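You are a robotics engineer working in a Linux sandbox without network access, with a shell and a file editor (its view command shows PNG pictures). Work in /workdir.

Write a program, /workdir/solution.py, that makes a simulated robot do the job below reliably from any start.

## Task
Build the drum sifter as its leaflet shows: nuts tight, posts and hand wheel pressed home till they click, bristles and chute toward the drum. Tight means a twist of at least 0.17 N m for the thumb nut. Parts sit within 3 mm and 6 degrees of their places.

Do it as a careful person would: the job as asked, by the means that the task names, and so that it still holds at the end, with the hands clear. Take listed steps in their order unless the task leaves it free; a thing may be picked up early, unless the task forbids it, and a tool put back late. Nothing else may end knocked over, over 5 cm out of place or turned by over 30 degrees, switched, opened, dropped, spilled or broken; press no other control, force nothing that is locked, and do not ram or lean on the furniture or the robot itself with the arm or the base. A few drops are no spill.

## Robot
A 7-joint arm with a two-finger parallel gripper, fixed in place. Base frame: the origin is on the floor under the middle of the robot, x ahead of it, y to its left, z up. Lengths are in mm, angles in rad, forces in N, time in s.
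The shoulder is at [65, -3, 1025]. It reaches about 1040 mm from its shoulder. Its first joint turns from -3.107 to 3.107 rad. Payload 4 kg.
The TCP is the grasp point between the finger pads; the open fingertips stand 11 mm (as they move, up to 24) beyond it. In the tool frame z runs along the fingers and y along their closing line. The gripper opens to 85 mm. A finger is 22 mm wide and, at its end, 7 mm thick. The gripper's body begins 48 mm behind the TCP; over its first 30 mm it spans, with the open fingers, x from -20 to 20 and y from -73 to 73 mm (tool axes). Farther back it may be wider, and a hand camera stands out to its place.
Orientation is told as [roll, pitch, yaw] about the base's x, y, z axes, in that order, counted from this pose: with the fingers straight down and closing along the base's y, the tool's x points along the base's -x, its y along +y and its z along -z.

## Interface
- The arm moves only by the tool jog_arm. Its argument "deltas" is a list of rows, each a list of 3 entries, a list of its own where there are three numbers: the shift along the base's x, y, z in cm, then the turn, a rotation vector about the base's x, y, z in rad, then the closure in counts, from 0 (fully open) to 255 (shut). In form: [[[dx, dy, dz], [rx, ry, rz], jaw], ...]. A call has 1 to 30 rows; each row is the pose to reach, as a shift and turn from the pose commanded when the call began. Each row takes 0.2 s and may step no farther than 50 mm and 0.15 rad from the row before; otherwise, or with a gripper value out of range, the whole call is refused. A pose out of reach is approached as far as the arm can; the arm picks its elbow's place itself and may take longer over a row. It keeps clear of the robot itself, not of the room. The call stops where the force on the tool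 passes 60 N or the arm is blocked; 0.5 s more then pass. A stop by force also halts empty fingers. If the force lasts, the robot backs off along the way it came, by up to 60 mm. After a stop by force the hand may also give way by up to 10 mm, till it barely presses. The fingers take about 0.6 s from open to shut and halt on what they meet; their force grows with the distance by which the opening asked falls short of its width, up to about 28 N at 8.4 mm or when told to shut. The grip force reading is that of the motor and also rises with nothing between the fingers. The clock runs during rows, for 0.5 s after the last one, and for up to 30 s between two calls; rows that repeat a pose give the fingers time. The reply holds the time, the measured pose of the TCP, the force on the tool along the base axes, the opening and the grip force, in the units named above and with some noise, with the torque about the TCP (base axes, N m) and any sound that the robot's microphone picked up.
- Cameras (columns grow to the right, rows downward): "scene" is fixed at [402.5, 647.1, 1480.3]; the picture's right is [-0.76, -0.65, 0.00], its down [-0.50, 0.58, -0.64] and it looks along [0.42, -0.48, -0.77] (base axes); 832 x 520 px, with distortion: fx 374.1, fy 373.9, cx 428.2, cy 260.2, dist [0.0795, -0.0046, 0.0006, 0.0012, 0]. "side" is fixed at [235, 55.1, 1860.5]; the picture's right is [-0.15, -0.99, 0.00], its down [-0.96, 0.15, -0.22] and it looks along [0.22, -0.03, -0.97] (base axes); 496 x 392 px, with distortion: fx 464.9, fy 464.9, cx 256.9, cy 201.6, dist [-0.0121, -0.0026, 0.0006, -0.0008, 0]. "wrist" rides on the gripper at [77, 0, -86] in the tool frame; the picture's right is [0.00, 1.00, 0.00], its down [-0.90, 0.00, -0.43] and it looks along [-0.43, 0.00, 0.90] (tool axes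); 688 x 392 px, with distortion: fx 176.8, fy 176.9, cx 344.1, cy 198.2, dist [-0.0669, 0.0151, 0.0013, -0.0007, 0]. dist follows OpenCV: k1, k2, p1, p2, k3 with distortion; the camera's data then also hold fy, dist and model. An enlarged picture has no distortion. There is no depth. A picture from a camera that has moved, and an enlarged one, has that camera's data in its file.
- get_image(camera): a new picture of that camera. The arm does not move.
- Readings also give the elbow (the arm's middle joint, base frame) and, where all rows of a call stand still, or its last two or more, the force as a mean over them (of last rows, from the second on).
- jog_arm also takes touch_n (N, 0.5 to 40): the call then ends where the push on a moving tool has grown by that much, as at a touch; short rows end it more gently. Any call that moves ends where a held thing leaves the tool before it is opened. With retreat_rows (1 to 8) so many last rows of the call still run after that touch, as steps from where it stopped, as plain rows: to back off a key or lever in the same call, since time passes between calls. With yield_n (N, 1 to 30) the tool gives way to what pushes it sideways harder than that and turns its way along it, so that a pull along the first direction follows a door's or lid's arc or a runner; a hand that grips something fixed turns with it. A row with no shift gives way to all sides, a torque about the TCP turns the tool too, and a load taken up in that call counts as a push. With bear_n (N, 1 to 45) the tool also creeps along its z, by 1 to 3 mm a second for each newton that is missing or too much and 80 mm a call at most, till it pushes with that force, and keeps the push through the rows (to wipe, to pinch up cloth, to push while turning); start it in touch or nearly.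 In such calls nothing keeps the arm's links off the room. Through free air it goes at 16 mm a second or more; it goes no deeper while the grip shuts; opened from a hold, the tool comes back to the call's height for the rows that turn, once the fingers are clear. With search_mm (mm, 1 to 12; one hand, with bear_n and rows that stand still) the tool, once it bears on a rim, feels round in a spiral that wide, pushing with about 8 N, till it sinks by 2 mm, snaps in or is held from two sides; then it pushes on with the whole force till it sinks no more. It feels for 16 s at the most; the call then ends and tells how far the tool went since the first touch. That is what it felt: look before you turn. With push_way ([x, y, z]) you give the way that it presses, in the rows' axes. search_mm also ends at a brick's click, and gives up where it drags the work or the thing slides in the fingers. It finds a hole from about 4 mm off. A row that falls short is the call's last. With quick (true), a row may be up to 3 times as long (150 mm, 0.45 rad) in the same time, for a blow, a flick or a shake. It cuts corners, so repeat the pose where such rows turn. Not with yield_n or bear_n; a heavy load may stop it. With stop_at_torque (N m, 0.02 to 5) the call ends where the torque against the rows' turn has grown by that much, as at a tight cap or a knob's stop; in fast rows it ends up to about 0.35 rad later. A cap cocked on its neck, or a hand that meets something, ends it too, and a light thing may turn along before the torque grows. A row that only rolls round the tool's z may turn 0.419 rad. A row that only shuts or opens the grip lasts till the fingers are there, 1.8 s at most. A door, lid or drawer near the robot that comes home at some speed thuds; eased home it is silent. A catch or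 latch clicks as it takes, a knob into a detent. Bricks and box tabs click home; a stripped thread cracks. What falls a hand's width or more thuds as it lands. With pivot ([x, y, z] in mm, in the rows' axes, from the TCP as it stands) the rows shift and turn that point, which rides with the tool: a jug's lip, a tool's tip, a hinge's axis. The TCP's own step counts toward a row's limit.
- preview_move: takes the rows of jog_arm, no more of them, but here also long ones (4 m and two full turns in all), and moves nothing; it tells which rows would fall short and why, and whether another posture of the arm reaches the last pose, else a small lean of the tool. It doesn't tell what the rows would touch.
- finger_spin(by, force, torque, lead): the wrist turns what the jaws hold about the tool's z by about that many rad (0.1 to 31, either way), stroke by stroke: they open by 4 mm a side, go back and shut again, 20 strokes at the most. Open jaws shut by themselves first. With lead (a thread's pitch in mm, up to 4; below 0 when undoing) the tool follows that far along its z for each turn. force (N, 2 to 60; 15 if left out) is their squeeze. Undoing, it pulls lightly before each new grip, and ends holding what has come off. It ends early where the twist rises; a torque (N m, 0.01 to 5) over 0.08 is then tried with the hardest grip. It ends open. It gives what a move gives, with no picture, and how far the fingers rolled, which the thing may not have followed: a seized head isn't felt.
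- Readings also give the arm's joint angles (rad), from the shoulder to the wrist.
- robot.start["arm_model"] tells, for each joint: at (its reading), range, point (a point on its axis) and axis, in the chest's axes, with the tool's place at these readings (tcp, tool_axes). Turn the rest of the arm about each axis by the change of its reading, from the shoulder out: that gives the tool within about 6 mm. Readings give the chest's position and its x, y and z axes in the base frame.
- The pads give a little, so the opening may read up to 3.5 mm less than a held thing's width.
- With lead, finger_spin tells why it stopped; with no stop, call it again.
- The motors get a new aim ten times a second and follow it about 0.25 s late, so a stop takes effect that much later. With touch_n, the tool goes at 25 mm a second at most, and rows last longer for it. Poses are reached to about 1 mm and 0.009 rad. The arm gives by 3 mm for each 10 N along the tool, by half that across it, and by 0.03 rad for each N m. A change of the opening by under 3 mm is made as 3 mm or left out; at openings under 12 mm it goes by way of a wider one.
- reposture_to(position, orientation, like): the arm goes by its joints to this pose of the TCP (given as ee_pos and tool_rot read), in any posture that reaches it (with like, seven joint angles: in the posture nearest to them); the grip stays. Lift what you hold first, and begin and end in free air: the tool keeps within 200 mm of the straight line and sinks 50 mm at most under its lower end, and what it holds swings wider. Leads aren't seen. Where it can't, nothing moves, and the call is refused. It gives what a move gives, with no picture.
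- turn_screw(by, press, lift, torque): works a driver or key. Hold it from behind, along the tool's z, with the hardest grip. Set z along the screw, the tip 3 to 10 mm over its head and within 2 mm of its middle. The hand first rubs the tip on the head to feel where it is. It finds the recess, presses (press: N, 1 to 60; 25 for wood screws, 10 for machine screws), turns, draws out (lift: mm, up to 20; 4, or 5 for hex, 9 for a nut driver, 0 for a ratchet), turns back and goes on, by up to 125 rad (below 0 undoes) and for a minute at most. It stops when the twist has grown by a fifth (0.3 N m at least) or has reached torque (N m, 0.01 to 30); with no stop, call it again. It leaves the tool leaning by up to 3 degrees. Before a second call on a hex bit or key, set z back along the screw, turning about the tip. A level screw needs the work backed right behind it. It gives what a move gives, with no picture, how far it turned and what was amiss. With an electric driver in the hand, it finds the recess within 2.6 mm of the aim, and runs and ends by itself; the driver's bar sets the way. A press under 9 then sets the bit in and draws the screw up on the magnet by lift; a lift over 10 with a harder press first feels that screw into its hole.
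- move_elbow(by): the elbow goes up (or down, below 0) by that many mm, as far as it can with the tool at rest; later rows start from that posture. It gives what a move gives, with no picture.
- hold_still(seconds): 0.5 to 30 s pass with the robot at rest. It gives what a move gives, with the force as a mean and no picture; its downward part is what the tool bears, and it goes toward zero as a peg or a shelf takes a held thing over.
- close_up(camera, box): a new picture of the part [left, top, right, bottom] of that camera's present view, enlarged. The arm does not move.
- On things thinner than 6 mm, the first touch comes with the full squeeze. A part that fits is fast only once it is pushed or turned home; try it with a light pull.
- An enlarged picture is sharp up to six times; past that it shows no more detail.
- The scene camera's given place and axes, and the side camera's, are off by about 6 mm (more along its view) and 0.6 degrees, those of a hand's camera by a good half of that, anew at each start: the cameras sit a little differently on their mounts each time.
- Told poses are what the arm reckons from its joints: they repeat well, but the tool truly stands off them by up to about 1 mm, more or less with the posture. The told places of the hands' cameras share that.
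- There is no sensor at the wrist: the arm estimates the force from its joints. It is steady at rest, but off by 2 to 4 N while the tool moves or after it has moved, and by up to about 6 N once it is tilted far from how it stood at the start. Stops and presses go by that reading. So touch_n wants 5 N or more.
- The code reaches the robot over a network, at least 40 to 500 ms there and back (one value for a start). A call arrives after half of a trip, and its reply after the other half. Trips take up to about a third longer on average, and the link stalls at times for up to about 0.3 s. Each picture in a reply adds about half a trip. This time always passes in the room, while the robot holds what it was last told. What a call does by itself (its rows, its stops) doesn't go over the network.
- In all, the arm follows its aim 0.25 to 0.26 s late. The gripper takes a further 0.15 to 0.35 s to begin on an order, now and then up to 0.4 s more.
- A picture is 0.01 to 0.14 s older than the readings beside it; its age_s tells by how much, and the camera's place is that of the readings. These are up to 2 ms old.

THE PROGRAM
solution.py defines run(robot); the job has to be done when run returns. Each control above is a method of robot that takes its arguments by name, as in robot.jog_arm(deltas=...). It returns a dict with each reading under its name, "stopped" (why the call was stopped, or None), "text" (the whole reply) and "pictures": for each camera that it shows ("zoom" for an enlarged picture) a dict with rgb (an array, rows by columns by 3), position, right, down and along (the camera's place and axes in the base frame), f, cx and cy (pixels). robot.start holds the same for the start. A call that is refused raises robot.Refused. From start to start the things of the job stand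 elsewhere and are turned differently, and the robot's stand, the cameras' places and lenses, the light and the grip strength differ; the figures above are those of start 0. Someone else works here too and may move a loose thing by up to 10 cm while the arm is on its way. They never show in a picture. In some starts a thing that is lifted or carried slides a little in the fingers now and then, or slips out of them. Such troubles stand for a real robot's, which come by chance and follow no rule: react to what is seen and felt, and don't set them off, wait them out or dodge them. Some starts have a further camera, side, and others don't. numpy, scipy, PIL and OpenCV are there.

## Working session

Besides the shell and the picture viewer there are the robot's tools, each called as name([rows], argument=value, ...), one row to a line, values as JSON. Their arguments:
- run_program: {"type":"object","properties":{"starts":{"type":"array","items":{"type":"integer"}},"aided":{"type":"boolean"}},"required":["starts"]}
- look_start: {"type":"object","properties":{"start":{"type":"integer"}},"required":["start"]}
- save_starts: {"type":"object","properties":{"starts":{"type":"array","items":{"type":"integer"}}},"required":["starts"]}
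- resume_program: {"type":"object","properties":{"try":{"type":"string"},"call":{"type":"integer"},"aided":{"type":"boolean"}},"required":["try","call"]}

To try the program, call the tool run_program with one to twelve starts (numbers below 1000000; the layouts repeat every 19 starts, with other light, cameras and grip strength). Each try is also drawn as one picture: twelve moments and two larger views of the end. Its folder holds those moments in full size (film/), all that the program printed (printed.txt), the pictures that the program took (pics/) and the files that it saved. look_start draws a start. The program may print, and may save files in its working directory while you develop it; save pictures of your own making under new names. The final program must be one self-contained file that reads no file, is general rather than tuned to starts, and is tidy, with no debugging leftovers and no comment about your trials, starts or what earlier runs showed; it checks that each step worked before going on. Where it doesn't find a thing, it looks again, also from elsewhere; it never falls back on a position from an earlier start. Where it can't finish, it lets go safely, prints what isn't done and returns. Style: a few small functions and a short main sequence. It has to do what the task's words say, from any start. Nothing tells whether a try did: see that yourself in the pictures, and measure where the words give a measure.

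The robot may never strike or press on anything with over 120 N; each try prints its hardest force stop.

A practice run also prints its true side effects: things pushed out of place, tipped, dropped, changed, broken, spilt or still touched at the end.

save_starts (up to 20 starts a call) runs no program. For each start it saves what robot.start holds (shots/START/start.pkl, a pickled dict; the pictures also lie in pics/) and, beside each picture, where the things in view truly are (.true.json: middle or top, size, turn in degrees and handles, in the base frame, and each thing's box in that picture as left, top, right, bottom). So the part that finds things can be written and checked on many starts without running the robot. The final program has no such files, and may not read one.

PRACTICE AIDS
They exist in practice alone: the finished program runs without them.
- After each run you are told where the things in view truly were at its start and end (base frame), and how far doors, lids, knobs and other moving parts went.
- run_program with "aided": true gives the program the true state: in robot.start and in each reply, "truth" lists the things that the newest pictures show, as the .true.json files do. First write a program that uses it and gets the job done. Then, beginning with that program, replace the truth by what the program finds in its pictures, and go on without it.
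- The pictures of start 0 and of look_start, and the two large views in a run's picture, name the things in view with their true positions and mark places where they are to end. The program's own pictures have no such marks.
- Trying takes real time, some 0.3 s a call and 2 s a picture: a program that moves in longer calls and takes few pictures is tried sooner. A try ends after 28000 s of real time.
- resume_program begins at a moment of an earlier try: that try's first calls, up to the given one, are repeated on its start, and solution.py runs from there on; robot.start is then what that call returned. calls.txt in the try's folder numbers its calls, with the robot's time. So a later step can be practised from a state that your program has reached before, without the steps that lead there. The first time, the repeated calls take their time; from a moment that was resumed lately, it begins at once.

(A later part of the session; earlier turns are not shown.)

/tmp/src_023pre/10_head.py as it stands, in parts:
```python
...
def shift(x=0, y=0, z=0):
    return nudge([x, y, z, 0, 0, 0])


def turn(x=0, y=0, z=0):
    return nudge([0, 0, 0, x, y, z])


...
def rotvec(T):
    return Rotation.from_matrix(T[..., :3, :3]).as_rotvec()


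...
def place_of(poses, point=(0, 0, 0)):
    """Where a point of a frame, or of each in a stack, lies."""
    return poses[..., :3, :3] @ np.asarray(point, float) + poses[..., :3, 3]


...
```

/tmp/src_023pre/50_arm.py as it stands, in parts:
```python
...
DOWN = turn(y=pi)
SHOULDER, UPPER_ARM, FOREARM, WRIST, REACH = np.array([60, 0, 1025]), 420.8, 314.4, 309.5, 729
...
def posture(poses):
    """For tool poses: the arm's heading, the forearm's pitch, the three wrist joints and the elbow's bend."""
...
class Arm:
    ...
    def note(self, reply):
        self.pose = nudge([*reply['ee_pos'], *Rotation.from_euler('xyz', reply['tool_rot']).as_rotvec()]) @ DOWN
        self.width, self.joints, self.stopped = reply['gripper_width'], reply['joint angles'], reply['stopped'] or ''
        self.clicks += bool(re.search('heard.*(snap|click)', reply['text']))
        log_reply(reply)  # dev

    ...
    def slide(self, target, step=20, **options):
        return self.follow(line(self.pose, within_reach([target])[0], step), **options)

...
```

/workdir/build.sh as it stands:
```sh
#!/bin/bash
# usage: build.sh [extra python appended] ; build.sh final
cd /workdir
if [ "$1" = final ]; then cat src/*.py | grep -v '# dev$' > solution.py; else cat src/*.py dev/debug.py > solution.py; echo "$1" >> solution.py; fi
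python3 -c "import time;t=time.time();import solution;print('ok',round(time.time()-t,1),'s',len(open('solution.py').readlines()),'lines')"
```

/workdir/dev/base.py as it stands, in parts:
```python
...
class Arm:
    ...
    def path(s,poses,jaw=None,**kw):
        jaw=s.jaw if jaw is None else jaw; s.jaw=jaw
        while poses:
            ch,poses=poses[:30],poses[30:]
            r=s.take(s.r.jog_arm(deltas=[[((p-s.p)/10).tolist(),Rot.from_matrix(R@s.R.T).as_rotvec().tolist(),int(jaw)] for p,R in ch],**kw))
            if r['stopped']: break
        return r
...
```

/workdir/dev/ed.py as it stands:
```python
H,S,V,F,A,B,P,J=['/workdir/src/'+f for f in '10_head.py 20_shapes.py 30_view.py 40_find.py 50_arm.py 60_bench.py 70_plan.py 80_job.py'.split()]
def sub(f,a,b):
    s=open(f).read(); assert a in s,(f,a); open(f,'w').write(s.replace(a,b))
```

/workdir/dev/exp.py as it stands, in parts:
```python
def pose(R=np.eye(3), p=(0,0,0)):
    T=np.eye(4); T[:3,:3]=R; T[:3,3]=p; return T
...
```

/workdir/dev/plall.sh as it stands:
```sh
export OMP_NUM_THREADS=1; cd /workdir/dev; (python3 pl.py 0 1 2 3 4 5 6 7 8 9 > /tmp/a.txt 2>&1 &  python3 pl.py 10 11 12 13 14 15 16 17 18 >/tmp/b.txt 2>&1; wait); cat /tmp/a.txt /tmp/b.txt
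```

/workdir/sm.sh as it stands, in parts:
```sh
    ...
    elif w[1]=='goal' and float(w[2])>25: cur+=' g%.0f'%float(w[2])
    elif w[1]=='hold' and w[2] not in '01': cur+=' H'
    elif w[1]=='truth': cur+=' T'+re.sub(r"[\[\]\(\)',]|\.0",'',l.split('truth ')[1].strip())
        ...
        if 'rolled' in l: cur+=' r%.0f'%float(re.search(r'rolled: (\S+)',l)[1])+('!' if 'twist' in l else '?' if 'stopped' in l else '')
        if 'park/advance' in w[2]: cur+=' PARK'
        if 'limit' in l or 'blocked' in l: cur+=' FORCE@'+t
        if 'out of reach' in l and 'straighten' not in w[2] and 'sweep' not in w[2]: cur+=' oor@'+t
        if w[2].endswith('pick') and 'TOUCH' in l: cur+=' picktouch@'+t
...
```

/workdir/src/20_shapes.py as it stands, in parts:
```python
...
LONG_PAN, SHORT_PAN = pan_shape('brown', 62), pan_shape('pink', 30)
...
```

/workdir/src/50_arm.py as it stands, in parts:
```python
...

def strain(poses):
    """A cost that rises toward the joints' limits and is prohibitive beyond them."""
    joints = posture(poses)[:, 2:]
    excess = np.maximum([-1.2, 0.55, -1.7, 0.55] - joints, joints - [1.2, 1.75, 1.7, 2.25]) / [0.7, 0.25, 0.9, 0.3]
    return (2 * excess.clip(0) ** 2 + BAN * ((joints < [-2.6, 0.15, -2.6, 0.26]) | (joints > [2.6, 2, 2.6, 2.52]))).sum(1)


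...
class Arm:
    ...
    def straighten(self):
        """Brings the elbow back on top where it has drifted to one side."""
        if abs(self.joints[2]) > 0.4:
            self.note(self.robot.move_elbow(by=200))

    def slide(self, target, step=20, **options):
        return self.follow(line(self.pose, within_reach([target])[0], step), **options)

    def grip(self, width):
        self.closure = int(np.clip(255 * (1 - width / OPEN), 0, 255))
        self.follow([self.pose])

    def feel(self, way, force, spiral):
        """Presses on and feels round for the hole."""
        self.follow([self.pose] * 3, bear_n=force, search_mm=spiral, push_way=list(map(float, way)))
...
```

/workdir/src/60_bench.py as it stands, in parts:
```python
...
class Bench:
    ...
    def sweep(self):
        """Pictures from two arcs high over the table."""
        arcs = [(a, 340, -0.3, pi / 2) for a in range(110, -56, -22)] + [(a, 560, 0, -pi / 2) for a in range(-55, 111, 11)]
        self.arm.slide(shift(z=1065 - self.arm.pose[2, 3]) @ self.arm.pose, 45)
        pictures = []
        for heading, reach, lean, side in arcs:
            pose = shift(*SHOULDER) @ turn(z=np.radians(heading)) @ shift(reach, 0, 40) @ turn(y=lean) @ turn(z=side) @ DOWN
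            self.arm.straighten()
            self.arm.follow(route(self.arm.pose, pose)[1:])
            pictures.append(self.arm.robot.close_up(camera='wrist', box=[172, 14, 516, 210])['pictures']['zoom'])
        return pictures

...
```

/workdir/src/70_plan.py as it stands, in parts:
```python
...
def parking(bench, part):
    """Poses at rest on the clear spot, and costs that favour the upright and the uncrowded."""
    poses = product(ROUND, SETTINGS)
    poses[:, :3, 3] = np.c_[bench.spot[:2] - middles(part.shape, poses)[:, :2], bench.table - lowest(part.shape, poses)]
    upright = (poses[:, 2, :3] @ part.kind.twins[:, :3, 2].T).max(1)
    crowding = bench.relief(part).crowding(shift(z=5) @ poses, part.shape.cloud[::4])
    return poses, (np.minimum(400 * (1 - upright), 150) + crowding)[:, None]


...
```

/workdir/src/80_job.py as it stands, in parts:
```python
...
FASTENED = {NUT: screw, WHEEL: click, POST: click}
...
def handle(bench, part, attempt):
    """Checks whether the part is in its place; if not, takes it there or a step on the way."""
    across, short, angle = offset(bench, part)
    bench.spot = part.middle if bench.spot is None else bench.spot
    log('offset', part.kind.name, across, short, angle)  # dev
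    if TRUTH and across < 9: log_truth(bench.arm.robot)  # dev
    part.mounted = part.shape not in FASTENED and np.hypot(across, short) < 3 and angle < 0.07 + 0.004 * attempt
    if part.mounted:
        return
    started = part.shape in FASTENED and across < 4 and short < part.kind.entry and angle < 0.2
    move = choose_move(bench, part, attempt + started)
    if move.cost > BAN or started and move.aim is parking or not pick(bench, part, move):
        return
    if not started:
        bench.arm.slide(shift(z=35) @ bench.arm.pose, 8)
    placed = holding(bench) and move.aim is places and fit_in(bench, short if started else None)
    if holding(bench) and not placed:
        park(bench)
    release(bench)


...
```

```bash
cd /workdir && cat > /tmp/e3.py <<'E'
import sys; sys.path.insert(0,'/workdir/dev')
from ed import *
sub(A,'''def strain(poses):''','''def usual_joints(pose):
    """The joint angles for a tool pose, with the elbow on top."""
    heading, pitch, roll, tilt, spin, bend = posture(pose[None])[0]
    return np.array([heading, pitch - bend, 0, bend, -roll, tilt, -spin])


def strain(poses):''')
sub(A,'''        """Brings the elbow back on top where it has drifted to one side."""
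        if abs(self.joints[2]) > 0.4:
            self.note(self.robot.move_elbow(by=200))
''','''        """Brings the elbow back on top where it has drifted to one side."""
        if abs(self.joints[2]) > 0.4:
            self.note(self.robot.move_elbow(by=200))
        if abs(self.joints - usual_joints(self.pose)).max() > 1.4:
            self.unwind()

    def unwind(self):
        """Goes high up and takes the usual posture."""
        self.slide(shift(z=1120 - self.pose[2, 3]) @ self.pose, 45)
        rest = shift(*SHOULDER) @ turn(z=usual_joints(self.pose)[0]) @ shift(400, 0, 95) @ turn(z=pi)
        self.note(self.robot.reposture_to(position=place_of(rest).tolist(), orientation=rotvec(rest).tolist(),
                                          like=usual_joints(rest @ DOWN).tolist()))
''')
sub(B,'''        self.arm.slide(shift(z=1065 - self.arm.pose[2, 3]) @ self.arm.pose, 45)
''','''        self.arm.unwind()
''')
sub(P,'(np.minimum(400 * (1 - upright), 150) + crowding)','(240 * (1 - upright) + crowding)')
sub(J,'''    part.mounted = part.shape not in FASTENED and np.hypot(across, short) < 3 and angle < 0.07 + 0.004 * attempt
''','''    slack = 2.7 if part.shape in (LONG_PAN, SHORT_PAN) else 4.5  # the others are centred by pins or slots
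    part.mounted = part.shape not in FASTENED and across < slack and abs(short) < 3 and angle < 0.07 + 0.004 * attempt
''')
s=open('/workdir/sm.sh').read()
s=s.replace("elif w[1]=='hold' and w[2] not in '01': cur+=' H'","elif w[1]=='hold':\n        v=[float(x) for x in re.search('<(.*)>',l)[1].replace('|','').split()]; a=sum(x*x for x in v[:3])**.5; b=sum(x*x for x in v[3:])**.5\n        if a>3 or b>.04: cur+=' H%.0f/%.0f'%(a,b*57)")
s=s.replace("        if 'park/advance'","        if w[2] in('align/present','fit_in/present'): cur+=' pres'\n        if 'unwind' in w[2] and 'sweep' not in w[2]: cur+=' UNWIND'\n        if 'park/advance'")
s=s.replace("if 'out of reach' in l and 'straighten' not in w[2] and 'sweep' not in w[2]: cur+=' oor@'+t","if 'out of reach' in l and 'straighten' not in w[2] and cur.count('oor')<3: cur+=' oor@'+t")
open('/workdir/sm.sh','w').write(s)
E
python3 /tmp/e3.py; ./sm.sh 023_start{42,49,52}; bash dev/plall.sh
```

```text
== 023_start42  2089 real 2161 cpu 203 MB 571 | robot s 2089 real 2161 
 oor@8 | 115 long: @ s1 [0.4 -0.2 0.00] | 190 short: @ wide0.65 @ s1 [0.8 -0.0 0.01] | 287 stand: @ s7 feel s-0 [1.2 0.2 0.00] | 364 stand: @ s-0 [0.9 0.5 0.00] | 421 drum: @ @ H12/2 H1/3 pres s-4 [1.0 1.1 0.00] | 512 keeper: @ s1 [0.5 0.4 0.00] | 560 keeper: @ p71 PARK s3 @ s0 [0.7 0.4 0.00] | 648 nut: @ s6 r16 r16 r7! | 869 nut: @ s5 r16 r16 r7! | 1091 nut: @ p60 PARK s4 @ s7 r14 r16 r8! | 1347 nut: @ p3040 p91 PARK s4 @ LOST @ p1020 p40 PARK s4 @ s6 r14 r16 r8! | 1673 wheel: @ s11 snap feel s-0 | 1715 post: @ s1 snap | 1764 post: @ s2 snap | 1809 post: @ s2 snap | 1857 post: @ s3 snap | 1904 brush: @ trk trk s-1 [0.3 0.8 0.00] | 1953 hopper: @ H24/1 pres LOST wide0.70 @ p35 trk trk H1/6 g28 pres trk s1 [0.1 1.1 0.00]
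== 023_start49  1878 real 2117 cpu 180 MB 594 | robot s 1878 real 2117 
 oor@10 | 115 long: @ s4 feel s2 [0.9 0.4 0.01] | 212 short: @ s-0 [0.7 0.2 0.01] | 261 stand: @ s1 [1.1 0.1 0.01] | 320 stand: @ s0 [0.4 0.2 0.00] | 374 drum: @ H1/5 pres s4 feel s2 [2.9 0.7 0.01] | 447 keeper: @ s12 feel s1 [1.1 0.4 0.01] | 497 keeper: @ s3 feel s1 [0.9 0.1 0.00] | 563 nut: @ H3/12 H3/12 pres s6 r16 r16 r6! | 800 nut: low0.30 wide0.76 @ s6 r16 r16 r7! | 1049 nut: @ trk s7 r17 r16 r6! | 1271 nut: @ p3040 p91 H4/2 PARK s3 @ s6 r16 r16 r6! | 1538 wheel: @ s16 snap feel s-2 | 1583 post: @ s1 snap | 1632 post: @ s18 feel snap s2 | 1692 post: @ s2 snap | 1736 post: @ s2 snap | 1780 brush: @ trk trk s1 [0.2 0.4 0.00] | 1823 hopper: @ s2 [0.7 0.8 0.00]
== 023_start52  1812 real 2036 cpu 187 MB 589 | robot s 1812 real 2036 
 oor@7 | 100 long: @ H4/2 s-3 [1.8 -0.7 0.00] | 170 short: @ H5/1 pres s-2 [1.5 -0.6 0.00] | 226 stand: @ s110 feel s3 feel s-0 [3.4 -0.6 0.02] H6/0 pres s124 feel s0 [1.1 -0.1 0.01] | 355 stand: @ H5/2 s124 feel s-0 [1.0 -0.8 0.00] | 409 drum: @ H0/4 s3 feel s2 [2.2 0.5 0.01] | 470 keeper: @ s2 [1.3 -0.0 0.00] | 512 keeper: @ s0 [1.1 0.4 0.00] | 552 nut: @ s6 r16 r16 r7! | 768 nut: @ p1010 PARK s3 @ s6 r14 r16 r9! | 1028 nut: @ H3/0 s5 r16 r16 r6! | 1234 nut: @ s6 r16 r16 r7! | 1456 wheel: @ s18 snap feel s-0 | 1499 post: @ s2 snap | 1541 post: @ trk s2 snap | 1583 post: @ s2 snap | 1627 post: @ s1 snap | 1669 brush: @ LOST @ trk trk s-0 [0.6 -0.2 0.00] | 1731 hopper: @ trk trk s0 [1.6 -0.4 0.09] s1 [1.3 0.9 0.00]
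0: | keeper 21 | nut P17 0 | nut P5 0 | wheel 25[30,60,48,,up-0.00] t 3
1: | keeper P1012 P1012 P1012 P1012 FAIL | nut P33[23,30,23,,up0.97] 2 | nut P29[30,30,23] 2 | wheel 27[30,60,48,,up0.00] | post P1005 P1006 P1006 P1006 FAIL t 9
2: | keeper 86[15,15,18,s,up1.00] | keeper P45[30,15,80,,up0.97] 8 t 3
3: | nut P25[30,30,23] 0 | nut P19 0 | post P1006 P1007 P1007 P1007 FAIL t 6
4: | keeper P21 5 | nut P12 0 | nut P52[33,45,23,,up0.97] 1 | wheel 22[30,60,48,,up-0.00] t 3
5: | nut P10 3 | wheel 26[30,60,48,,up0.00] t 2
6: | nut P4 1 t 2
7: | nut P12 1 | wheel 23[45,45,48,,up-0.00] t 2
8: | keeper 23 | keeper P61[45,30,80,,up0.97] 10 | nut P19 4 | wheel 24[30,60,48,,up-0.00] t 3
9: | nut P11 2 | nut P10 2 | nut P15[30,30,23] 2 | wheel 21[45,52,48,,up-0.00] t 3
10: | nut P16[30,30,23] 0 | nut P34[45,45,23] 0 | wheel 23[45,45,48,,up0.00] t 3
11: | keeper 21 | nut P34[45,30,23,,up0.97] 1 t 2
12: | nut P12 1 | nut P3 1 | wheel 22[35,60,48,,up-0.00] t 3
13: | nut P20 2 t 2
14: | keeper 20 | nut P24[30,30,23] 0 | wheel 21[45,47,48,,up0.00] | hopper 22[1,30,58] t 2
15: | keeper 24 | nut P4 2 | nut P11 2 t 3
16: | keeper 34[30,30,18] t 2
17: | nut P3 1 | wheel 25[45,45,48,,up-0.00] t 2
18: | stand P1002 P1002 P1003 P1003 FAIL | keeper 38[30,30,18] | wheel 28[45,52,48,,up-0.00] t 4
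```

```bash
cd /workdir && mkdir -p /tmp/bad && mv runs/023_start39/survey.pkl /tmp/bad/39.pkl && mv runs/023_start41/survey.pkl /tmp/bad/41.pkl && ./build.sh ''
```

```text
ok 1.5 s 1406 lines
```

run_program(starts=[39,40,41,110,108,43])

```text
start 39: the program ran to its end; ended at 644 s after 341 calls; force stops 0; side effects: none; picture: runs/025_start39/film.png
truly, at the start (base frame, mm): long catch pan middle [359.0, 275.0, 755.0], turned -90.0 degrees; short catch pan middle [371.0, 136.0, 755.0], turned -178.0 degrees; drum stand middle [555.0, 555.0, 799.0], turned -90.0 degrees; axle keeper middle [642.0, 657.0, 746.0], turned -109.0 degrees; drum stand middle [555.0, 505.0, 799.0], turned -90.0 degrees; axle keeper middle [534.0, 647.0, 746.0], turned 139.0 degrees; mesh drum middle [356.0, -77.0, 802.0], turned 180.0 degrees; drum brush middle [457.0, -55.0, 756.0], turned 92.0 degrees; feed hopper middle [330.0, 437.0, 787.0], turned 8.0 degrees; thumb nut middle [396.0, 384.0, 750.0], turned 157.0 degrees; thumb nut middle [423.0, 457.0, 756.0], turned 36.0 degrees; thumb nut middle [737.0, 504.0, 747.0], turned -140.0 degrees; thumb nut middle [486.0, 442.0, 756.0], turned -122.0 degrees; hand wheel middle [715.0, -75.0, 752.0], turned 180.0 degrees; metal post middle [608.0, -5.0, 824.0], turned -90.0 degrees; metal post middle [608.0, -55.0, 824.0], turned -90.0 degrees
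truly, at the end (base frame, mm): long catch pan middle [524.0, 230.0, 773.0], turned -90.0 degrees; short catch pan middle [524.0, 125.0, 774.0], turned 91.0 degrees; drum stand middle [526.0, 316.0, 808.0], turned -90.0 degrees; axle keeper middle [525.0, 315.0, 865.0], turned -90.0 degrees; drum stand middle [525.0, 75.0, 808.0], turned -90.0 degrees; axle keeper middle [525.0, 76.0, 864.0], turned 90.0 degrees; mesh drum middle [526.0, 185.0, 852.0], turned 180.0 degrees; drum brush middle [457.0, -55.0, 756.0], turned 92.0 degrees; feed hopper middle [330.0, 437.0, 787.0], turned 8.0 degrees; thumb nut middle [396.0, 384.0, 750.0], turned 157.0 degrees; thumb nut middle [423.0, 457.0, 756.0], turned 36.0 degrees; thumb nut middle [737.0, 504.0, 747.0], turned -140.0 degrees; thumb nut middle [486.0, 442.0, 756.0], turned -122.0 degrees; hand wheel middle [715.0, -75.0, 752.0], turned 180.0 degrees; metal post middle [608.0, -5.0, 824.0], turned -90.0 degrees; metal post middle [608.0, -55.0, 824.0], turned -90.0 degrees
Not done: the keeper and all after it.
robot s 644 real 775

start 40: the program crashed; ended at 1 s after 2 calls; force stops 0; side effects: none; picture: runs/025_start40/film.png
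truly, at the start (base frame, mm): long catch pan middle [173.0, 364.0, 755.0], turned -148.0 degrees; short catch pan middle [298.0, 292.0, 755.0], turned -39.0 degrees; drum stand middle [141.0, 714.0, 799.0], turned -45.0 degrees; axle keeper middle [224.0, 809.0, 746.0], turned -109.0 degrees; drum stand middle [177.0, 679.0, 799.0], turned -45.0 degrees; axle keeper middle [327.0, 766.0, 746.0], turned 85.0 degrees; mesh drum middle [436.0, 102.0, 802.0], turned -144.0 degrees; drum brush middle [626.0, 161.0, 758.0], turned 163.0 degrees; feed hopper middle [67.0, 480.0, 787.0], turned 44.0 degrees; thumb nut middle [26.0, 725.0, 747.0], turned 150.0 degrees; thumb nut middle [119.0, 562.0, 756.0], turned 111.0 degrees; thumb nut middle [-30.0, 583.0, 747.0], turned 3.0 degrees; thumb nut middle [204.0, 252.0, 747.0], turned 165.0 degrees; hand wheel middle [738.0, 388.0, 752.0], turned 168.0 degrees; metal post middle [552.0, 338.0, 824.0], turned -43.0 degrees; metal post middle [589.0, 304.0, 824.0], turned -43.0 degrees
truly, at the end (base frame, mm): long catch pan middle [173.0, 364.0, 755.0], turned -148.0 degrees; short catch pan middle [298.0, 292.0, 755.0], turned -39.0 degrees; drum stand middle [141.0, 714.0, 799.0], turned -45.0 degrees; axle keeper middle [224.0, 809.0, 746.0], turned -109.0 degrees; drum stand middle [177.0, 679.0, 799.0], turned -45.0 degrees; axle keeper middle [327.0, 766.0, 746.0], turned 85.0 degrees; mesh drum middle [436.0, 102.0, 802.0], turned -144.0 degrees; drum brush middle [626.0, 161.0, 758.0], turned 163.0 degrees; feed hopper middle [67.0, 480.0, 787.0], turned 44.0 degrees; thumb nut middle [26.0, 725.0, 747.0], turned 150.0 degrees; thumb nut middle [119.0, 562.0, 756.0], turned 111.0 degrees; thumb nut middle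 [-30.0, 583.0, 747.0], turned 3.0 degrees; thumb nut middle [204.0, 252.0, 747.0], turned 165.0 degrees; hand wheel middle [738.0, 388.0, 752.0], turned 168.0 degrees; metal post middle [552.0, 338.0, 824.0], turned -43.0 degrees; metal post middle [589.0, 304.0, 824.0], turned -43.0 degrees
Traceback (most recent call last):
  File "solution.py", line 1332, in run
    if not survey(bench):
           ~~~~~~^^^^^^^
  File "solution.py", line 1321, in survey
    pictures = bench.sweep()
  File "solution.py", line 855, in sweep
    self.arm.unwind()
    ~~~~~~~~~~~~~~~^^
  File "solution.py", line 691, in unwind
    self.note(self.robot.reposture_to(position=place_of(rest).tolist(), orientation=rotvec(rest).tolist(),
              ~~~~~~~~~~~~~~~~~~~~~~~^^^^^^^^^^^^^^^^^^^^^^^^^^^^^^^^^^^^^^^^^^^^^^^^^^^^^^^^^^^^^^^^^^^^^
Refused: it found no way there; nothing moved

start 41: the program ran to its end; ended at 2157 s after 708 calls; force stops 0; side effects: none; picture: runs/025_start41/film.png
truly, at the start (base frame, mm): long catch pan middle [384.0, 230.0, 755.0], turned 128.0 degrees; short catch pan middle [392.0, 93.0, 755.0], turned -97.0 degrees; drum stand middle [605.0, 505.0, 799.0], turned -90.0 degrees; axle keeper middle [420.0, 579.0, 746.0], turned 1.0 degrees; drum stand middle [605.0, 455.0, 799.0], turned -90.0 degrees; axle keeper middle [606.0, 384.0, 755.0], turned -157.0 degrees; mesh drum middle [376.0, -145.0, 802.0], turned 180.0 degrees; drum brush middle [559.0, -103.0, 758.0], turned -88.0 degrees; feed hopper middle [397.0, 402.0, 787.0], turned -2.0 degrees; thumb nut middle [784.0, 458.0, 747.0], turned 146.0 degrees; thumb nut middle [725.0, 418.0, 747.0], turned 113.0 degrees; thumb nut middle [534.0, 449.0, 756.0], turned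 81.0 degrees; thumb nut middle [328.0, 399.0, 747.0], turned 114.0 degrees; hand wheel middle [747.0, -289.0, 752.0], turned 38.0 degrees; metal post middle [663.0, -48.0, 824.0], turned -88.0 degrees; metal post middle [665.0, -98.0, 824.0], turned -88.0 degrees
truly, at the end (base frame, mm): long catch pan middle [574.0, 181.0, 773.0], turned -91.0 degrees; short catch pan middle [573.0, 74.0, 773.0], turned 89.0 degrees; drum stand middle [573.0, 25.0, 808.0], turned -90.0 degrees; axle keeper middle [575.0, 264.0, 864.0], turned -91.0 degrees; drum stand middle [575.0, 266.0, 808.0], turned -91.0 degrees; axle keeper middle [572.0, 26.0, 864.0], turned 89.0 degrees; mesh drum middle [574.0, 134.0, 852.0], turned 179.0 degrees; drum brush middle [628.0, 145.0, 905.0], turned -91.0 degrees; feed hopper middle [574.0, 252.0, 907.0], turned -91.0 degrees; thumb nut middle [545.0, 25.0, 877.0], turned 89.0 degrees; thumb nut middle [602.0, 265.0, 877.0], turned -78.0 degrees; thumb nut middle [548.0, 265.0, 877.0], turned -179.0 degrees; thumb nut middle [599.0, 25.0, 877.0], turned 108.0 degrees; hand wheel middle [572.0, -9.0, 852.0], turned 179.0 degrees; metal post middle [641.0, 84.0, 833.0], turned -44.0 degrees; metal post middle [635.0, 264.0, 833.0], turned -34.0 degrees
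robot s 2157 real 2535

start 110: the program ran to its end; ended at 1898 s after 662 calls; force stops 0; side effects: none; picture: runs/025_start110/film.png
truly, at the start (base frame, mm): long catch pan middle [351.0, 151.0, 755.0], turned -171.0 degrees; short catch pan middle [339.0, 25.0, 755.0], turned -91.0 degrees; drum stand middle [532.0, 471.0, 799.0], turned -85.0 degrees; axle keeper middle [542.0, 371.0, 755.0], turned -85.0 degrees; drum stand middle [537.0, 421.0, 799.0], turned -85.0 degrees; axle keeper middle [651.0, 510.0, 746.0], turned -2.0 degrees; mesh drum middle [351.0, -174.0, 802.0], turned 179.0 degrees; drum brush middle [502.0, -156.0, 758.0], turned -90.0 degrees; feed hopper middle [337.0, 355.0, 787.0], turned 0.0 degrees; thumb nut middle [647.0, 345.0, 747.0], turned -161.0 degrees; thumb nut middle [742.0, 360.0, 747.0], turned -159.0 degrees; thumb nut middle [703.0, 424.0, 747.0], turned 141.0 degrees; thumb nut middle [340.0, 463.0, 747.0], turned -155.0 degrees; hand wheel middle [516.0, -301.0, 753.0], turned 164.0 degrees; metal post middle [608.0, -105.0, 824.0], turned -90.0 degrees; metal post middle [608.0, -155.0, 824.0], turned -90.0 degrees
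truly, at the end (base frame, mm): long catch pan middle [524.0, 131.0, 773.0], turned -90.0 degrees; short catch pan middle [526.0, 24.0, 773.0], turned 90.0 degrees; drum stand middle [525.0, -24.0, 808.0], turned -90.0 degrees; axle keeper middle [526.0, 215.0, 864.0], turned -90.0 degrees; drum stand middle [525.0, 215.0, 808.0], turned -90.0 degrees; axle keeper middle [524.0, -25.0, 864.0], turned -90.0 degrees; mesh drum middle [525.0, 85.0, 852.0], turned 180.0 degrees; drum brush middle [579.0, 94.0, 905.0], turned -90.0 degrees; feed hopper middle [526.0, 202.0, 907.0], turned -90.0 degrees; thumb nut middle [498.0, 215.0, 877.0], turned 155.0 degrees; thumb nut middle [498.0, -25.0, 877.0], turned 60.0 degrees; thumb nut middle [552.0, 215.0, 877.0], turned -125.0 degrees; thumb nut middle [552.0, -25.0, 877.0], turned 130.0 degrees; hand wheel middle [524.0, -58.0, 852.0], turned 0.0 degrees; metal post middle [593.0, 35.0, 833.0], turned -42.0 degrees; metal post middle [465.0, 215.0, 833.0], turned -169.0 degrees
robot s 1898 real 2307

start 108: the program crashed; ended at 16 s after 7 calls; force stops 0; side effects: none; picture: runs/025_start108/film.png
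truly, at the start (base frame, mm): long catch pan middle [340.0, 145.0, 755.0], turned 85.0 degrees; short catch pan middle [325.0, 28.0, 755.0], turned -89.0 degrees; drum stand middle [555.0, 405.0, 799.0], turned -90.0 degrees; axle keeper middle [675.0, 299.0, 746.0], turned 167.0 degrees; drum stand middle [555.0, 355.0, 799.0], turned -90.0 degrees; axle keeper middle [528.0, 453.0, 746.0], turned -80.0 degrees; mesh drum middle [324.0, -211.0, 802.0], turned 179.0 degrees; drum brush middle [502.0, -206.0, 758.0], turned -90.0 degrees; feed hopper middle [327.0, 349.0, 787.0], turned 16.0 degrees; thumb nut middle [665.0, 382.0, 747.0], turned 47.0 degrees; thumb nut middle [753.0, 397.0, 747.0], turned -80.0 degrees; thumb nut middle [494.0, 250.0, 756.0], turned 146.0 degrees; thumb nut middle [643.0, 100.0, 747.0], turned -88.0 degrees; hand wheel middle [753.0, -287.0, 752.0], turned -108.0 degrees; metal post middle [608.0, -155.0, 824.0], turned -90.0 degrees; metal post middle [608.0, -205.0, 824.0], turned -90.0 degrees
truly, at the end (base frame, mm): long catch pan middle [340.0, 145.0, 755.0], turned 85.0 degrees; short catch pan middle [325.0, 28.0, 755.0], turned -89.0 degrees; drum stand middle [555.0, 405.0, 799.0], turned -90.0 degrees; axle keeper middle [675.0, 299.0, 746.0], turned 167.0 degrees; drum stand middle [555.0, 355.0, 799.0], turned -90.0 degrees; axle keeper middle [528.0, 453.0, 746.0], turned -80.0 degrees; mesh drum middle [324.0, -211.0, 802.0], turned 179.0 degrees; drum brush middle [502.0, -206.0, 758.0], turned -90.0 degrees; feed hopper middle [327.0, 349.0, 787.0], turned 16.0 degrees; thumb nut middle [665.0, 382.0, 747.0], turned 47.0 degrees; thumb nut middle [753.0, 397.0, 747.0], turned -80.0 degrees; thumb nut middle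 [494.0, 250.0, 756.0], turned 146.0 degrees; thumb nut middle [643.0, 100.0, 747.0], turned -88.0 degrees; hand wheel middle [753.0, -287.0, 752.0], turned -108.0 degrees; metal post middle [608.0, -155.0, 824.0], turned -90.0 degrees; metal post middle [608.0, -205.0, 824.0], turned -90.0 degrees
Traceback (most recent call last):
  File "solution.py", line 1332, in run
    if not survey(bench):
           ~~~~~~^^^^^^^
  File "solution.py", line 1321, in survey
    pictures = bench.sweep()
  File "solution.py", line 859, in sweep
    self.arm.straighten()
    ~~~~~~~~~~~~~~~~~~~^^
  File "solution.py", line 685, in straighten
    self.unwind()
    ~~~~~~~~~~~^^
  File "solution.py", line 691, in unwind
    self.note(self.robot.reposture_to(position=place_of(rest).tolist(), orientation=rotvec(rest).tolist(),
              ~~~~~~~~~~~~~~~~~~~~~~~^^^^^^^^^^^^^^^^^^^^^^^^^^^^^^^^^^^^^^^^^^^^^^^^^^^^^^^^^^^^^^^^^^^^^
Refused: it found no way there; nothing moved

start 43: the program ran to its end; ended at 1948 s after 632 calls; force stops 0; side effects: none; picture: runs/025_start43/film.png
truly, at the start (base frame, mm): long catch pan middle [356.0, 91.0, 755.0], turned 173.0 degrees; short catch pan middle [365.0, -56.0, 755.0], turned -76.0 degrees; drum stand middle [544.0, 342.0, 799.0], turned -93.0 degrees; axle keeper middle [590.0, 459.0, 746.0], turned -63.0 degrees; drum stand middle [541.0, 292.0, 799.0], turned -93.0 degrees; axle keeper middle [443.0, 332.0, 755.0], turned 72.0 degrees; mesh drum middle [344.0, -281.0, 802.0], turned -176.0 degrees; drum brush middle [497.0, -278.0, 758.0], turned -91.0 degrees; feed hopper middle [284.0, 306.0, 784.0], turned -157.0 degrees; thumb nut middle [363.0, 445.0, 747.0], turned 130.0 degrees; thumb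 nut middle [502.0, 463.0, 747.0], turned -130.0 degrees; thumb nut middle [708.0, 424.0, 747.0], turned 137.0 degrees; thumb nut middle [489.0, 414.0, 747.0], turned 161.0 degrees; hand wheel middle [684.0, -182.0, 752.0], turned 102.0 degrees; metal post middle [603.0, -228.0, 824.0], turned -91.0 degrees; metal post middle [603.0, -278.0, 824.0], turned -91.0 degrees
truly, at the end (base frame, mm): long catch pan middle [526.0, 30.0, 773.0], turned -90.0 degrees; short catch pan middle [525.0, -76.0, 773.0], turned -89.0 degrees; drum stand middle [525.0, 115.0, 808.0], turned -90.0 degrees; axle keeper middle [526.0, -125.0, 864.0], turned -90.0 degrees; drum stand middle [526.0, -125.0, 808.0], turned -90.0 degrees; axle keeper middle [526.0, 115.0, 864.0], turned 90.0 degrees; mesh drum middle [525.0, -16.0, 852.0], turned -180.0 degrees; drum brush middle [579.0, -5.0, 905.0], turned -90.0 degrees; feed hopper middle [525.0, 102.0, 907.0], turned -90.0 degrees; thumb nut middle [552.0, 115.0, 877.0], turned 18.0 degrees; thumb nut middle [498.0, -125.0, 877.0], turned 155.0 degrees; thumb nut middle [552.0, -125.0, 877.0], turned 155.0 degrees; thumb nut middle [498.0, 115.0, 877.0], turned -162.0 degrees; hand wheel middle [525.0, -158.0, 852.0], turned 0.0 degrees; metal post middle [593.0, -65.0, 833.0], turned -28.0 degrees; metal post middle [585.0, 115.0, 833.0], turned 49.0 degrees
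robot s 1948 real 2471
```

```bash
cd /workdir; ./sm.sh 025_start{39,41,110,43} | cut -c1-1500; for s in 40 108; do cut -c1-230 runs/025_start$s/log.txt; cut -c1-400 runs/025_start$s/calls.txt; done;  for s in 39 41 110 43; do head -6 runs/025_start$s/log.txt | cut -c1-170; done
```

```text
== 025_start39   644 real 775 cpu 158 MB 599 | Not done: the keeper and all after it. robot s 644 real 775 
 oor@13 | 104 long: @ s3 feel s1 [1.0 7.9 3.14] p2060 p2070 [3.1 -2.0 0.03] H6/2 pres s-3 [1.3 -0.4 0.00] | 236 short: @ s0 [1.0 0.6 0.03] | 277 stand: @ s110 feel s0 [1.4 0.1 0.00] | 332 stand: @ s1 [0.3 -0.2 0.01] | 385 drum: @ s2 [2.0 0.9 0.00] | 428 keeper: @ s25 feel s0 [0.3 0.2 0.00] | 476 keeper: @ p1010 p1010 @ p1010 p1010 @ p1010 p1010 @ p1010 p1010 @ p1010 p1010 @ p1010 p1010 @ p1010 p1010 @ p1010 p1010 @ p1010 p105 PARK s3 @ s2
== 025_start41  2157 real 2535 cpu 180 MB 506 | robot s 2157 real 2535 
 oor@14 | 113 long: @ H4/2 s-3 [0.6 0.0 0.00] | 187 short: @ s1 [0.8 -0.2 0.00] | 240 stand: @ s1 [0.5 -0.2 0.00] | 297 stand: @ s111 feel s1 [1.3 -0.4 0.00] | 358 drum: @ @ H11/2 pres s-4 [0.4 1.1 0.01] | 434 keeper: @ s1 [0.6 0.3 0.00] | 484 keeper: @ s-0 [1.0 0.4 0.01] | 530 nut: @ s6 r17 UNWIND UNWIND r16 UNWIND UNWIND r6! | 793 nut: @ p69 low0.19 wide0.75 @ p75 @ p1060 p1010 @ p1060 p125 H5/1 PARK s4 @ s6 r16 UNWIND UNWIND r16 UNWIND UNWIND r7! | 1190 nut: @ p1010 PARK s4 @ s13 feel s6 r14 UNWIND UNWIND r16 UNWIND UNWIND r7! | 1506 nut: @ s7 r16 UNWIND UNWIND r16 UNWIND UNWIND r6! | 1769 wheel: @ oor@1800 PARK s5 @ H3/0 s19 feel s10 feel snap s-1 | 1875 post: @ s1 snap | 1922 post: @ trk s3 snap | 1967 post: @ s2 snap | 2015 post: @ s3 snap | 2062 brush: @ trk trk s1 [0.3 0.1 0.00] | 2105 hopper: @ s1 [1.0 0.9 0.03]
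== 025_start110  1898 real 2307 cpu 183 MB 547 | robot s 1898 real 2307 
 oor@12 | 103 long: @ s-2 [1.3 -0.6 0.00] | 176 short: @ s1 [1.7 0.7 0.04] | 224 stand: @ s0 [0.4 -0.2 0.00] | 277 stand: @ s110 feel s0 [0.3 -0.2 0.00] | 331 drum: @ s1 [0.8 0.3 0.01] | 373 keeper: @ s10 feel s-1 [1.0 0.2 0.01] | 432 keeper: @ s-0 [0.6 0.2 0.01] | 472 nut: @ s6 r16 UNWIND UNWIND r16 UNWIND UNWIND r6! | 719 nut: @ p54 PARK s3 @ s5 r16 UNWIND UNWIND r16 UNWIND UNWIND r6! | 1009 nut: @ p59 PARK s3 @ trk s6 r17 UNWIND UNWIND r16 UNWIND UNWIND r5! | 1291 nut: low0.28 wide0.62 @ low0.00 wide0.59 @ s5 r16 UNWIND UNWIND r16 UNWIND UNWIND r6! | 1596 wheel: @ s10 snap feel s-1 | 1638 post: @ s2 snap | 1684 post: @ s2 snap | 1725 post: @ s2 snap | 1766 post: @ s2 snap | 1805 brush: @ trk trk s-1 [0.8 0.3 0.00] | 1849 hopper: @ s1 [1.2 0.9 0.00]
== 025_start43  1948 real 2471 cpu 178 MB 593 | robot s 1948 real 2471 
 oor@11 | 114 long: @ H4/2 s-3 [1.6 -3.9 0.01] picktouch@202 [1.0 0.3 0.00] | 210 short: @ s1 [0.3 -0.5 0.01] | 253 stand: @ s111 feel s1 [0.8 0.0 0.00] | 306 stand: @ s110 feel s-0 [0.2 -0.7 0.00] | 363 drum: @ H3/4 s5 feel s3 feel s2 [2.9 0.9 0.01] | 435 keeper: @ s2 [0.4 -0.3 0.00] | 482 keeper: @ s3 feel s1 [0.3 -0.1 0.00] | 540 nut: @ s6 r16 UNWIND UNWIND r16 UNWIND UNWIND r5! | 792 nut: @ s6 r16 UNWIND UNWIND r16 UNWIND UNWIND r6! | 1050 nut: @ trk s7 r17 UNWIND UNWIND r16 UNWIND UNWIND r5! | 1305 nut: @ p58 PARK s3 @ s6 r15 UNWIND UNWIND r16 UNWIND UNWIND r8! | 1610 wheel: @ p27 H2/3 s18 snap feel s0 | 1656 post: @ s2 snap | 1703 post: @ s15 feel snap s1 | 1762 post: @ s2 snap | 1808 post: @ s3 snap | 1850 brush: @ trk trk s1 [1.4 1.0 0.00] | 1891 hopper: @ trk H5/2 pres trk s1 [1.0 1.5 0.00]
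    0   . <module>/__init__ [19.3, 426.7, 1051.8] F [0.0, 0.0, 0.0] w 85.1 q [-0.0, 0.0, 1.4, 1.5] 
    1   . sweep/unwind [19.1, 426.6, 1120.6] F [0.5, 0.0, -0.5] w 85.1 q [-0.0, 0.0, 1.6, 1.5] 
1 1.0 s jog_arm
    0   . <module>/__init__ [486.2, -242.7, 1032.0] F [0.0, 0.0, 0.0] w 85 q [0.6, -0.3, 1.4, -2.4] 
    1   . sweep/unwind [486.4, -242.4, 1120.3] F [0.0, 0.1, -1.1] w 85 q [0.6, -0.3, 1.7, -2.4] 
    9   . sweep/unwind [407.4, -198.3, 1119.9] F [0.5, 0.0, -0.2] w 85 q [0.1, -0.0, 1.6, 0.0] 
   14   . survey/sweep [30.2, 223.7, 1075.1] F [0.4, 0.4, 0.9] w 85 q [-0.6, -0.6, 1.6, -0.5] out of reach, approached as far as the arm can: row 16 (row 16: the arm would meet the robot's body; short by 20.0 mm and 0.035 rad)
   15   . sweep/straighten [30.2, 223.5, 1075.1] F [1.0, 0.3, -0.2] w 85 q [-0.6, -0.6, 1.6, -0.4] out of reach, approached as far as the arm can: row 1
   16   . straighten/unwind [30.7, 223.5, 1120.2] F [-0.1, -0.1, -0.7] w 85 q [-0.5, -0.6, 1.7, -0.5] 
1 1.1 s jog_arm
2 8.9 s reposture_to
3 13.8 s jog_arm
4 14.0 s close_up
5 15.1 s move_elbow
6 16.0 s jog_arm
    0   . <module>/__init__ [458.4, -33.9, 1031.3] F [0.0, 0.0, 0.0] w 85 q [1.4, 0.8, 1.7, 2.4] 
    1   . sweep/unwind [457.6, -33.9, 1120.2] F [-0.6, 0.2, -2.0] w 85 q [1.3, 0.8, 1.9, 2.4] 
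    9   . sweep/unwind [458.3, -34.3, 1120.3] F [-2.0, -0.9, 0.1] w 85 q [0.1, -0.0, 1.5, 0.0] 
   13   . survey/sweep [12.5, 271.7, 1071.9] F [-0.7, -1.5, -0.8] w 85 q [-0.7, -0.4, 1.3, -0.8] out of reach, approached as far as the arm can: row 15 (row 15: the arm w
   14   . sweep/straighten [13.0, 271.6, 1072.0] F [-0.7, -1.6, -0.8] w 85 q [-0.7, -0.4, 1.3, -0.8] out of reach, approached as far as the arm can: row 1
   15   . survey/sweep [72.7, 339.5, 1065.0] F [-0.5, -1.0, -1.9] w 85 q [-1.0, -0.4, 1.1, -1.1] 
    0   . <module>/__init__ [473.3, -14.9, 1024.9] F [0.0, 0.0, 0.0] w 85.3 q [1.5, 0.8, 1.6, 2.4] 
    1   . sweep/unwind [472.8, -14.8, 1120.6] F [1.9, -0.2, -1.3] w 85.3 q [1.4, 0.7, 1.8, 2.5] 
    9   . sweep/unwind [459.5, -14.9, 1120.1] F [2.0, -1.3, -0.1] w 85.3 q [0.0, -0.0, 1.6, 0.0] 
   14   . survey/sweep [12.8, 274.0, 1072.5] F [2.6, -1.0, 0.8] w 85.3 q [-0.7, -0.4, 1.2, -0.9] out of reach, approached as far as the arm can: row 15 (row 15: the arm w
   15   . sweep/straighten [13.3, 274.2, 1072.6] F [1.4, -1.4, 0.4] w 85.3 q [-0.7, -0.4, 1.2, -0.9] out of reach, approached as far as the arm can: row 1
   17   . survey/sweep [72.0, 340.0, 1064.6] F [0.8, 0.1, 0.3] w 85.3 q [-1.0, -0.3, 1.1, -1.2] 
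    0   . <module>/__init__ [460.1, 9.6, 1037.3] F [0.0, 0.0, 0.0] w 85.1 q [-1.7, 0.8, 1.7, 2.3] 
    1   . sweep/unwind [459.7, 9.5, 1120.0] F [-0.2, 0.3, -0.1] w 85.1 q [-1.7, 0.7, 1.8, 2.4] 
    9   . sweep/unwind [459.6, 9.5, 1120.5] F [0.1, 0.8, 0.7] w 85.1 q [-0.1, 0.0, 1.6, -0.0] 
   12   . survey/sweep [14.8, 276.1, 1072.3] F [-0.7, 0.8, -0.3] w 85.1 q [-0.8, -0.4, 1.2, -0.8] out of reach, approached as far as the arm can: row 14 (row 14: the arm 
   14   . sweep/straighten [15.5, 276.3, 1072.2] F [0.5, 1.2, 0.1] w 85.1 q [-0.6, -0.3, 1.2, -1.0] out of reach, approached as far as the arm can: row 1
   15   . survey/sweep [72.5, 340.2, 1065.4] F [1.6, 0.9, -0.3] w 85.1 q [-0.8, -0.2, 1.0, -1.3] 
    0   . <module>/__init__ [235.6, 395.1, 1010.3] F [0.0, 0.0, 0.0] w 85.1 q [0.0, -0.0, 1.2, 2.0] 
    1   . sweep/unwind [235.3, 395.0, 1119.6] F [-0.4, -0.6, -0.5] w 85.1 q [-0.0, 0.0, 1.6, 2.0] 
    8   . sweep/unwind [222.7, 366.0, 1120.2] F [-0.3, 0.1, 1.0] w 85.1 q [0.0, -0.0, 1.5, 0.0] 
   11   . survey/sweep [-45.3, 320.6, 1067.1] F [2.4, -1.1, -0.2] w 85.1 q [0.1, 0.0, 1.0, -1.5] out of reach, approached as far as the arm can: row 8 (row 8: the arm wou
   13   . survey/sweep [72.8, 339.9, 1064.7] F [-1.5, -1.1, 0.3] w 85.1 q [0.3, 0.1, 1.0, -1.6] 
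   15   . survey/sweep [198.3, 310.7, 1065.5] F [-0.2, -0.3, -1.1] w 85.1 q [0.4, 0.1, 1.0, -1.7] 
```

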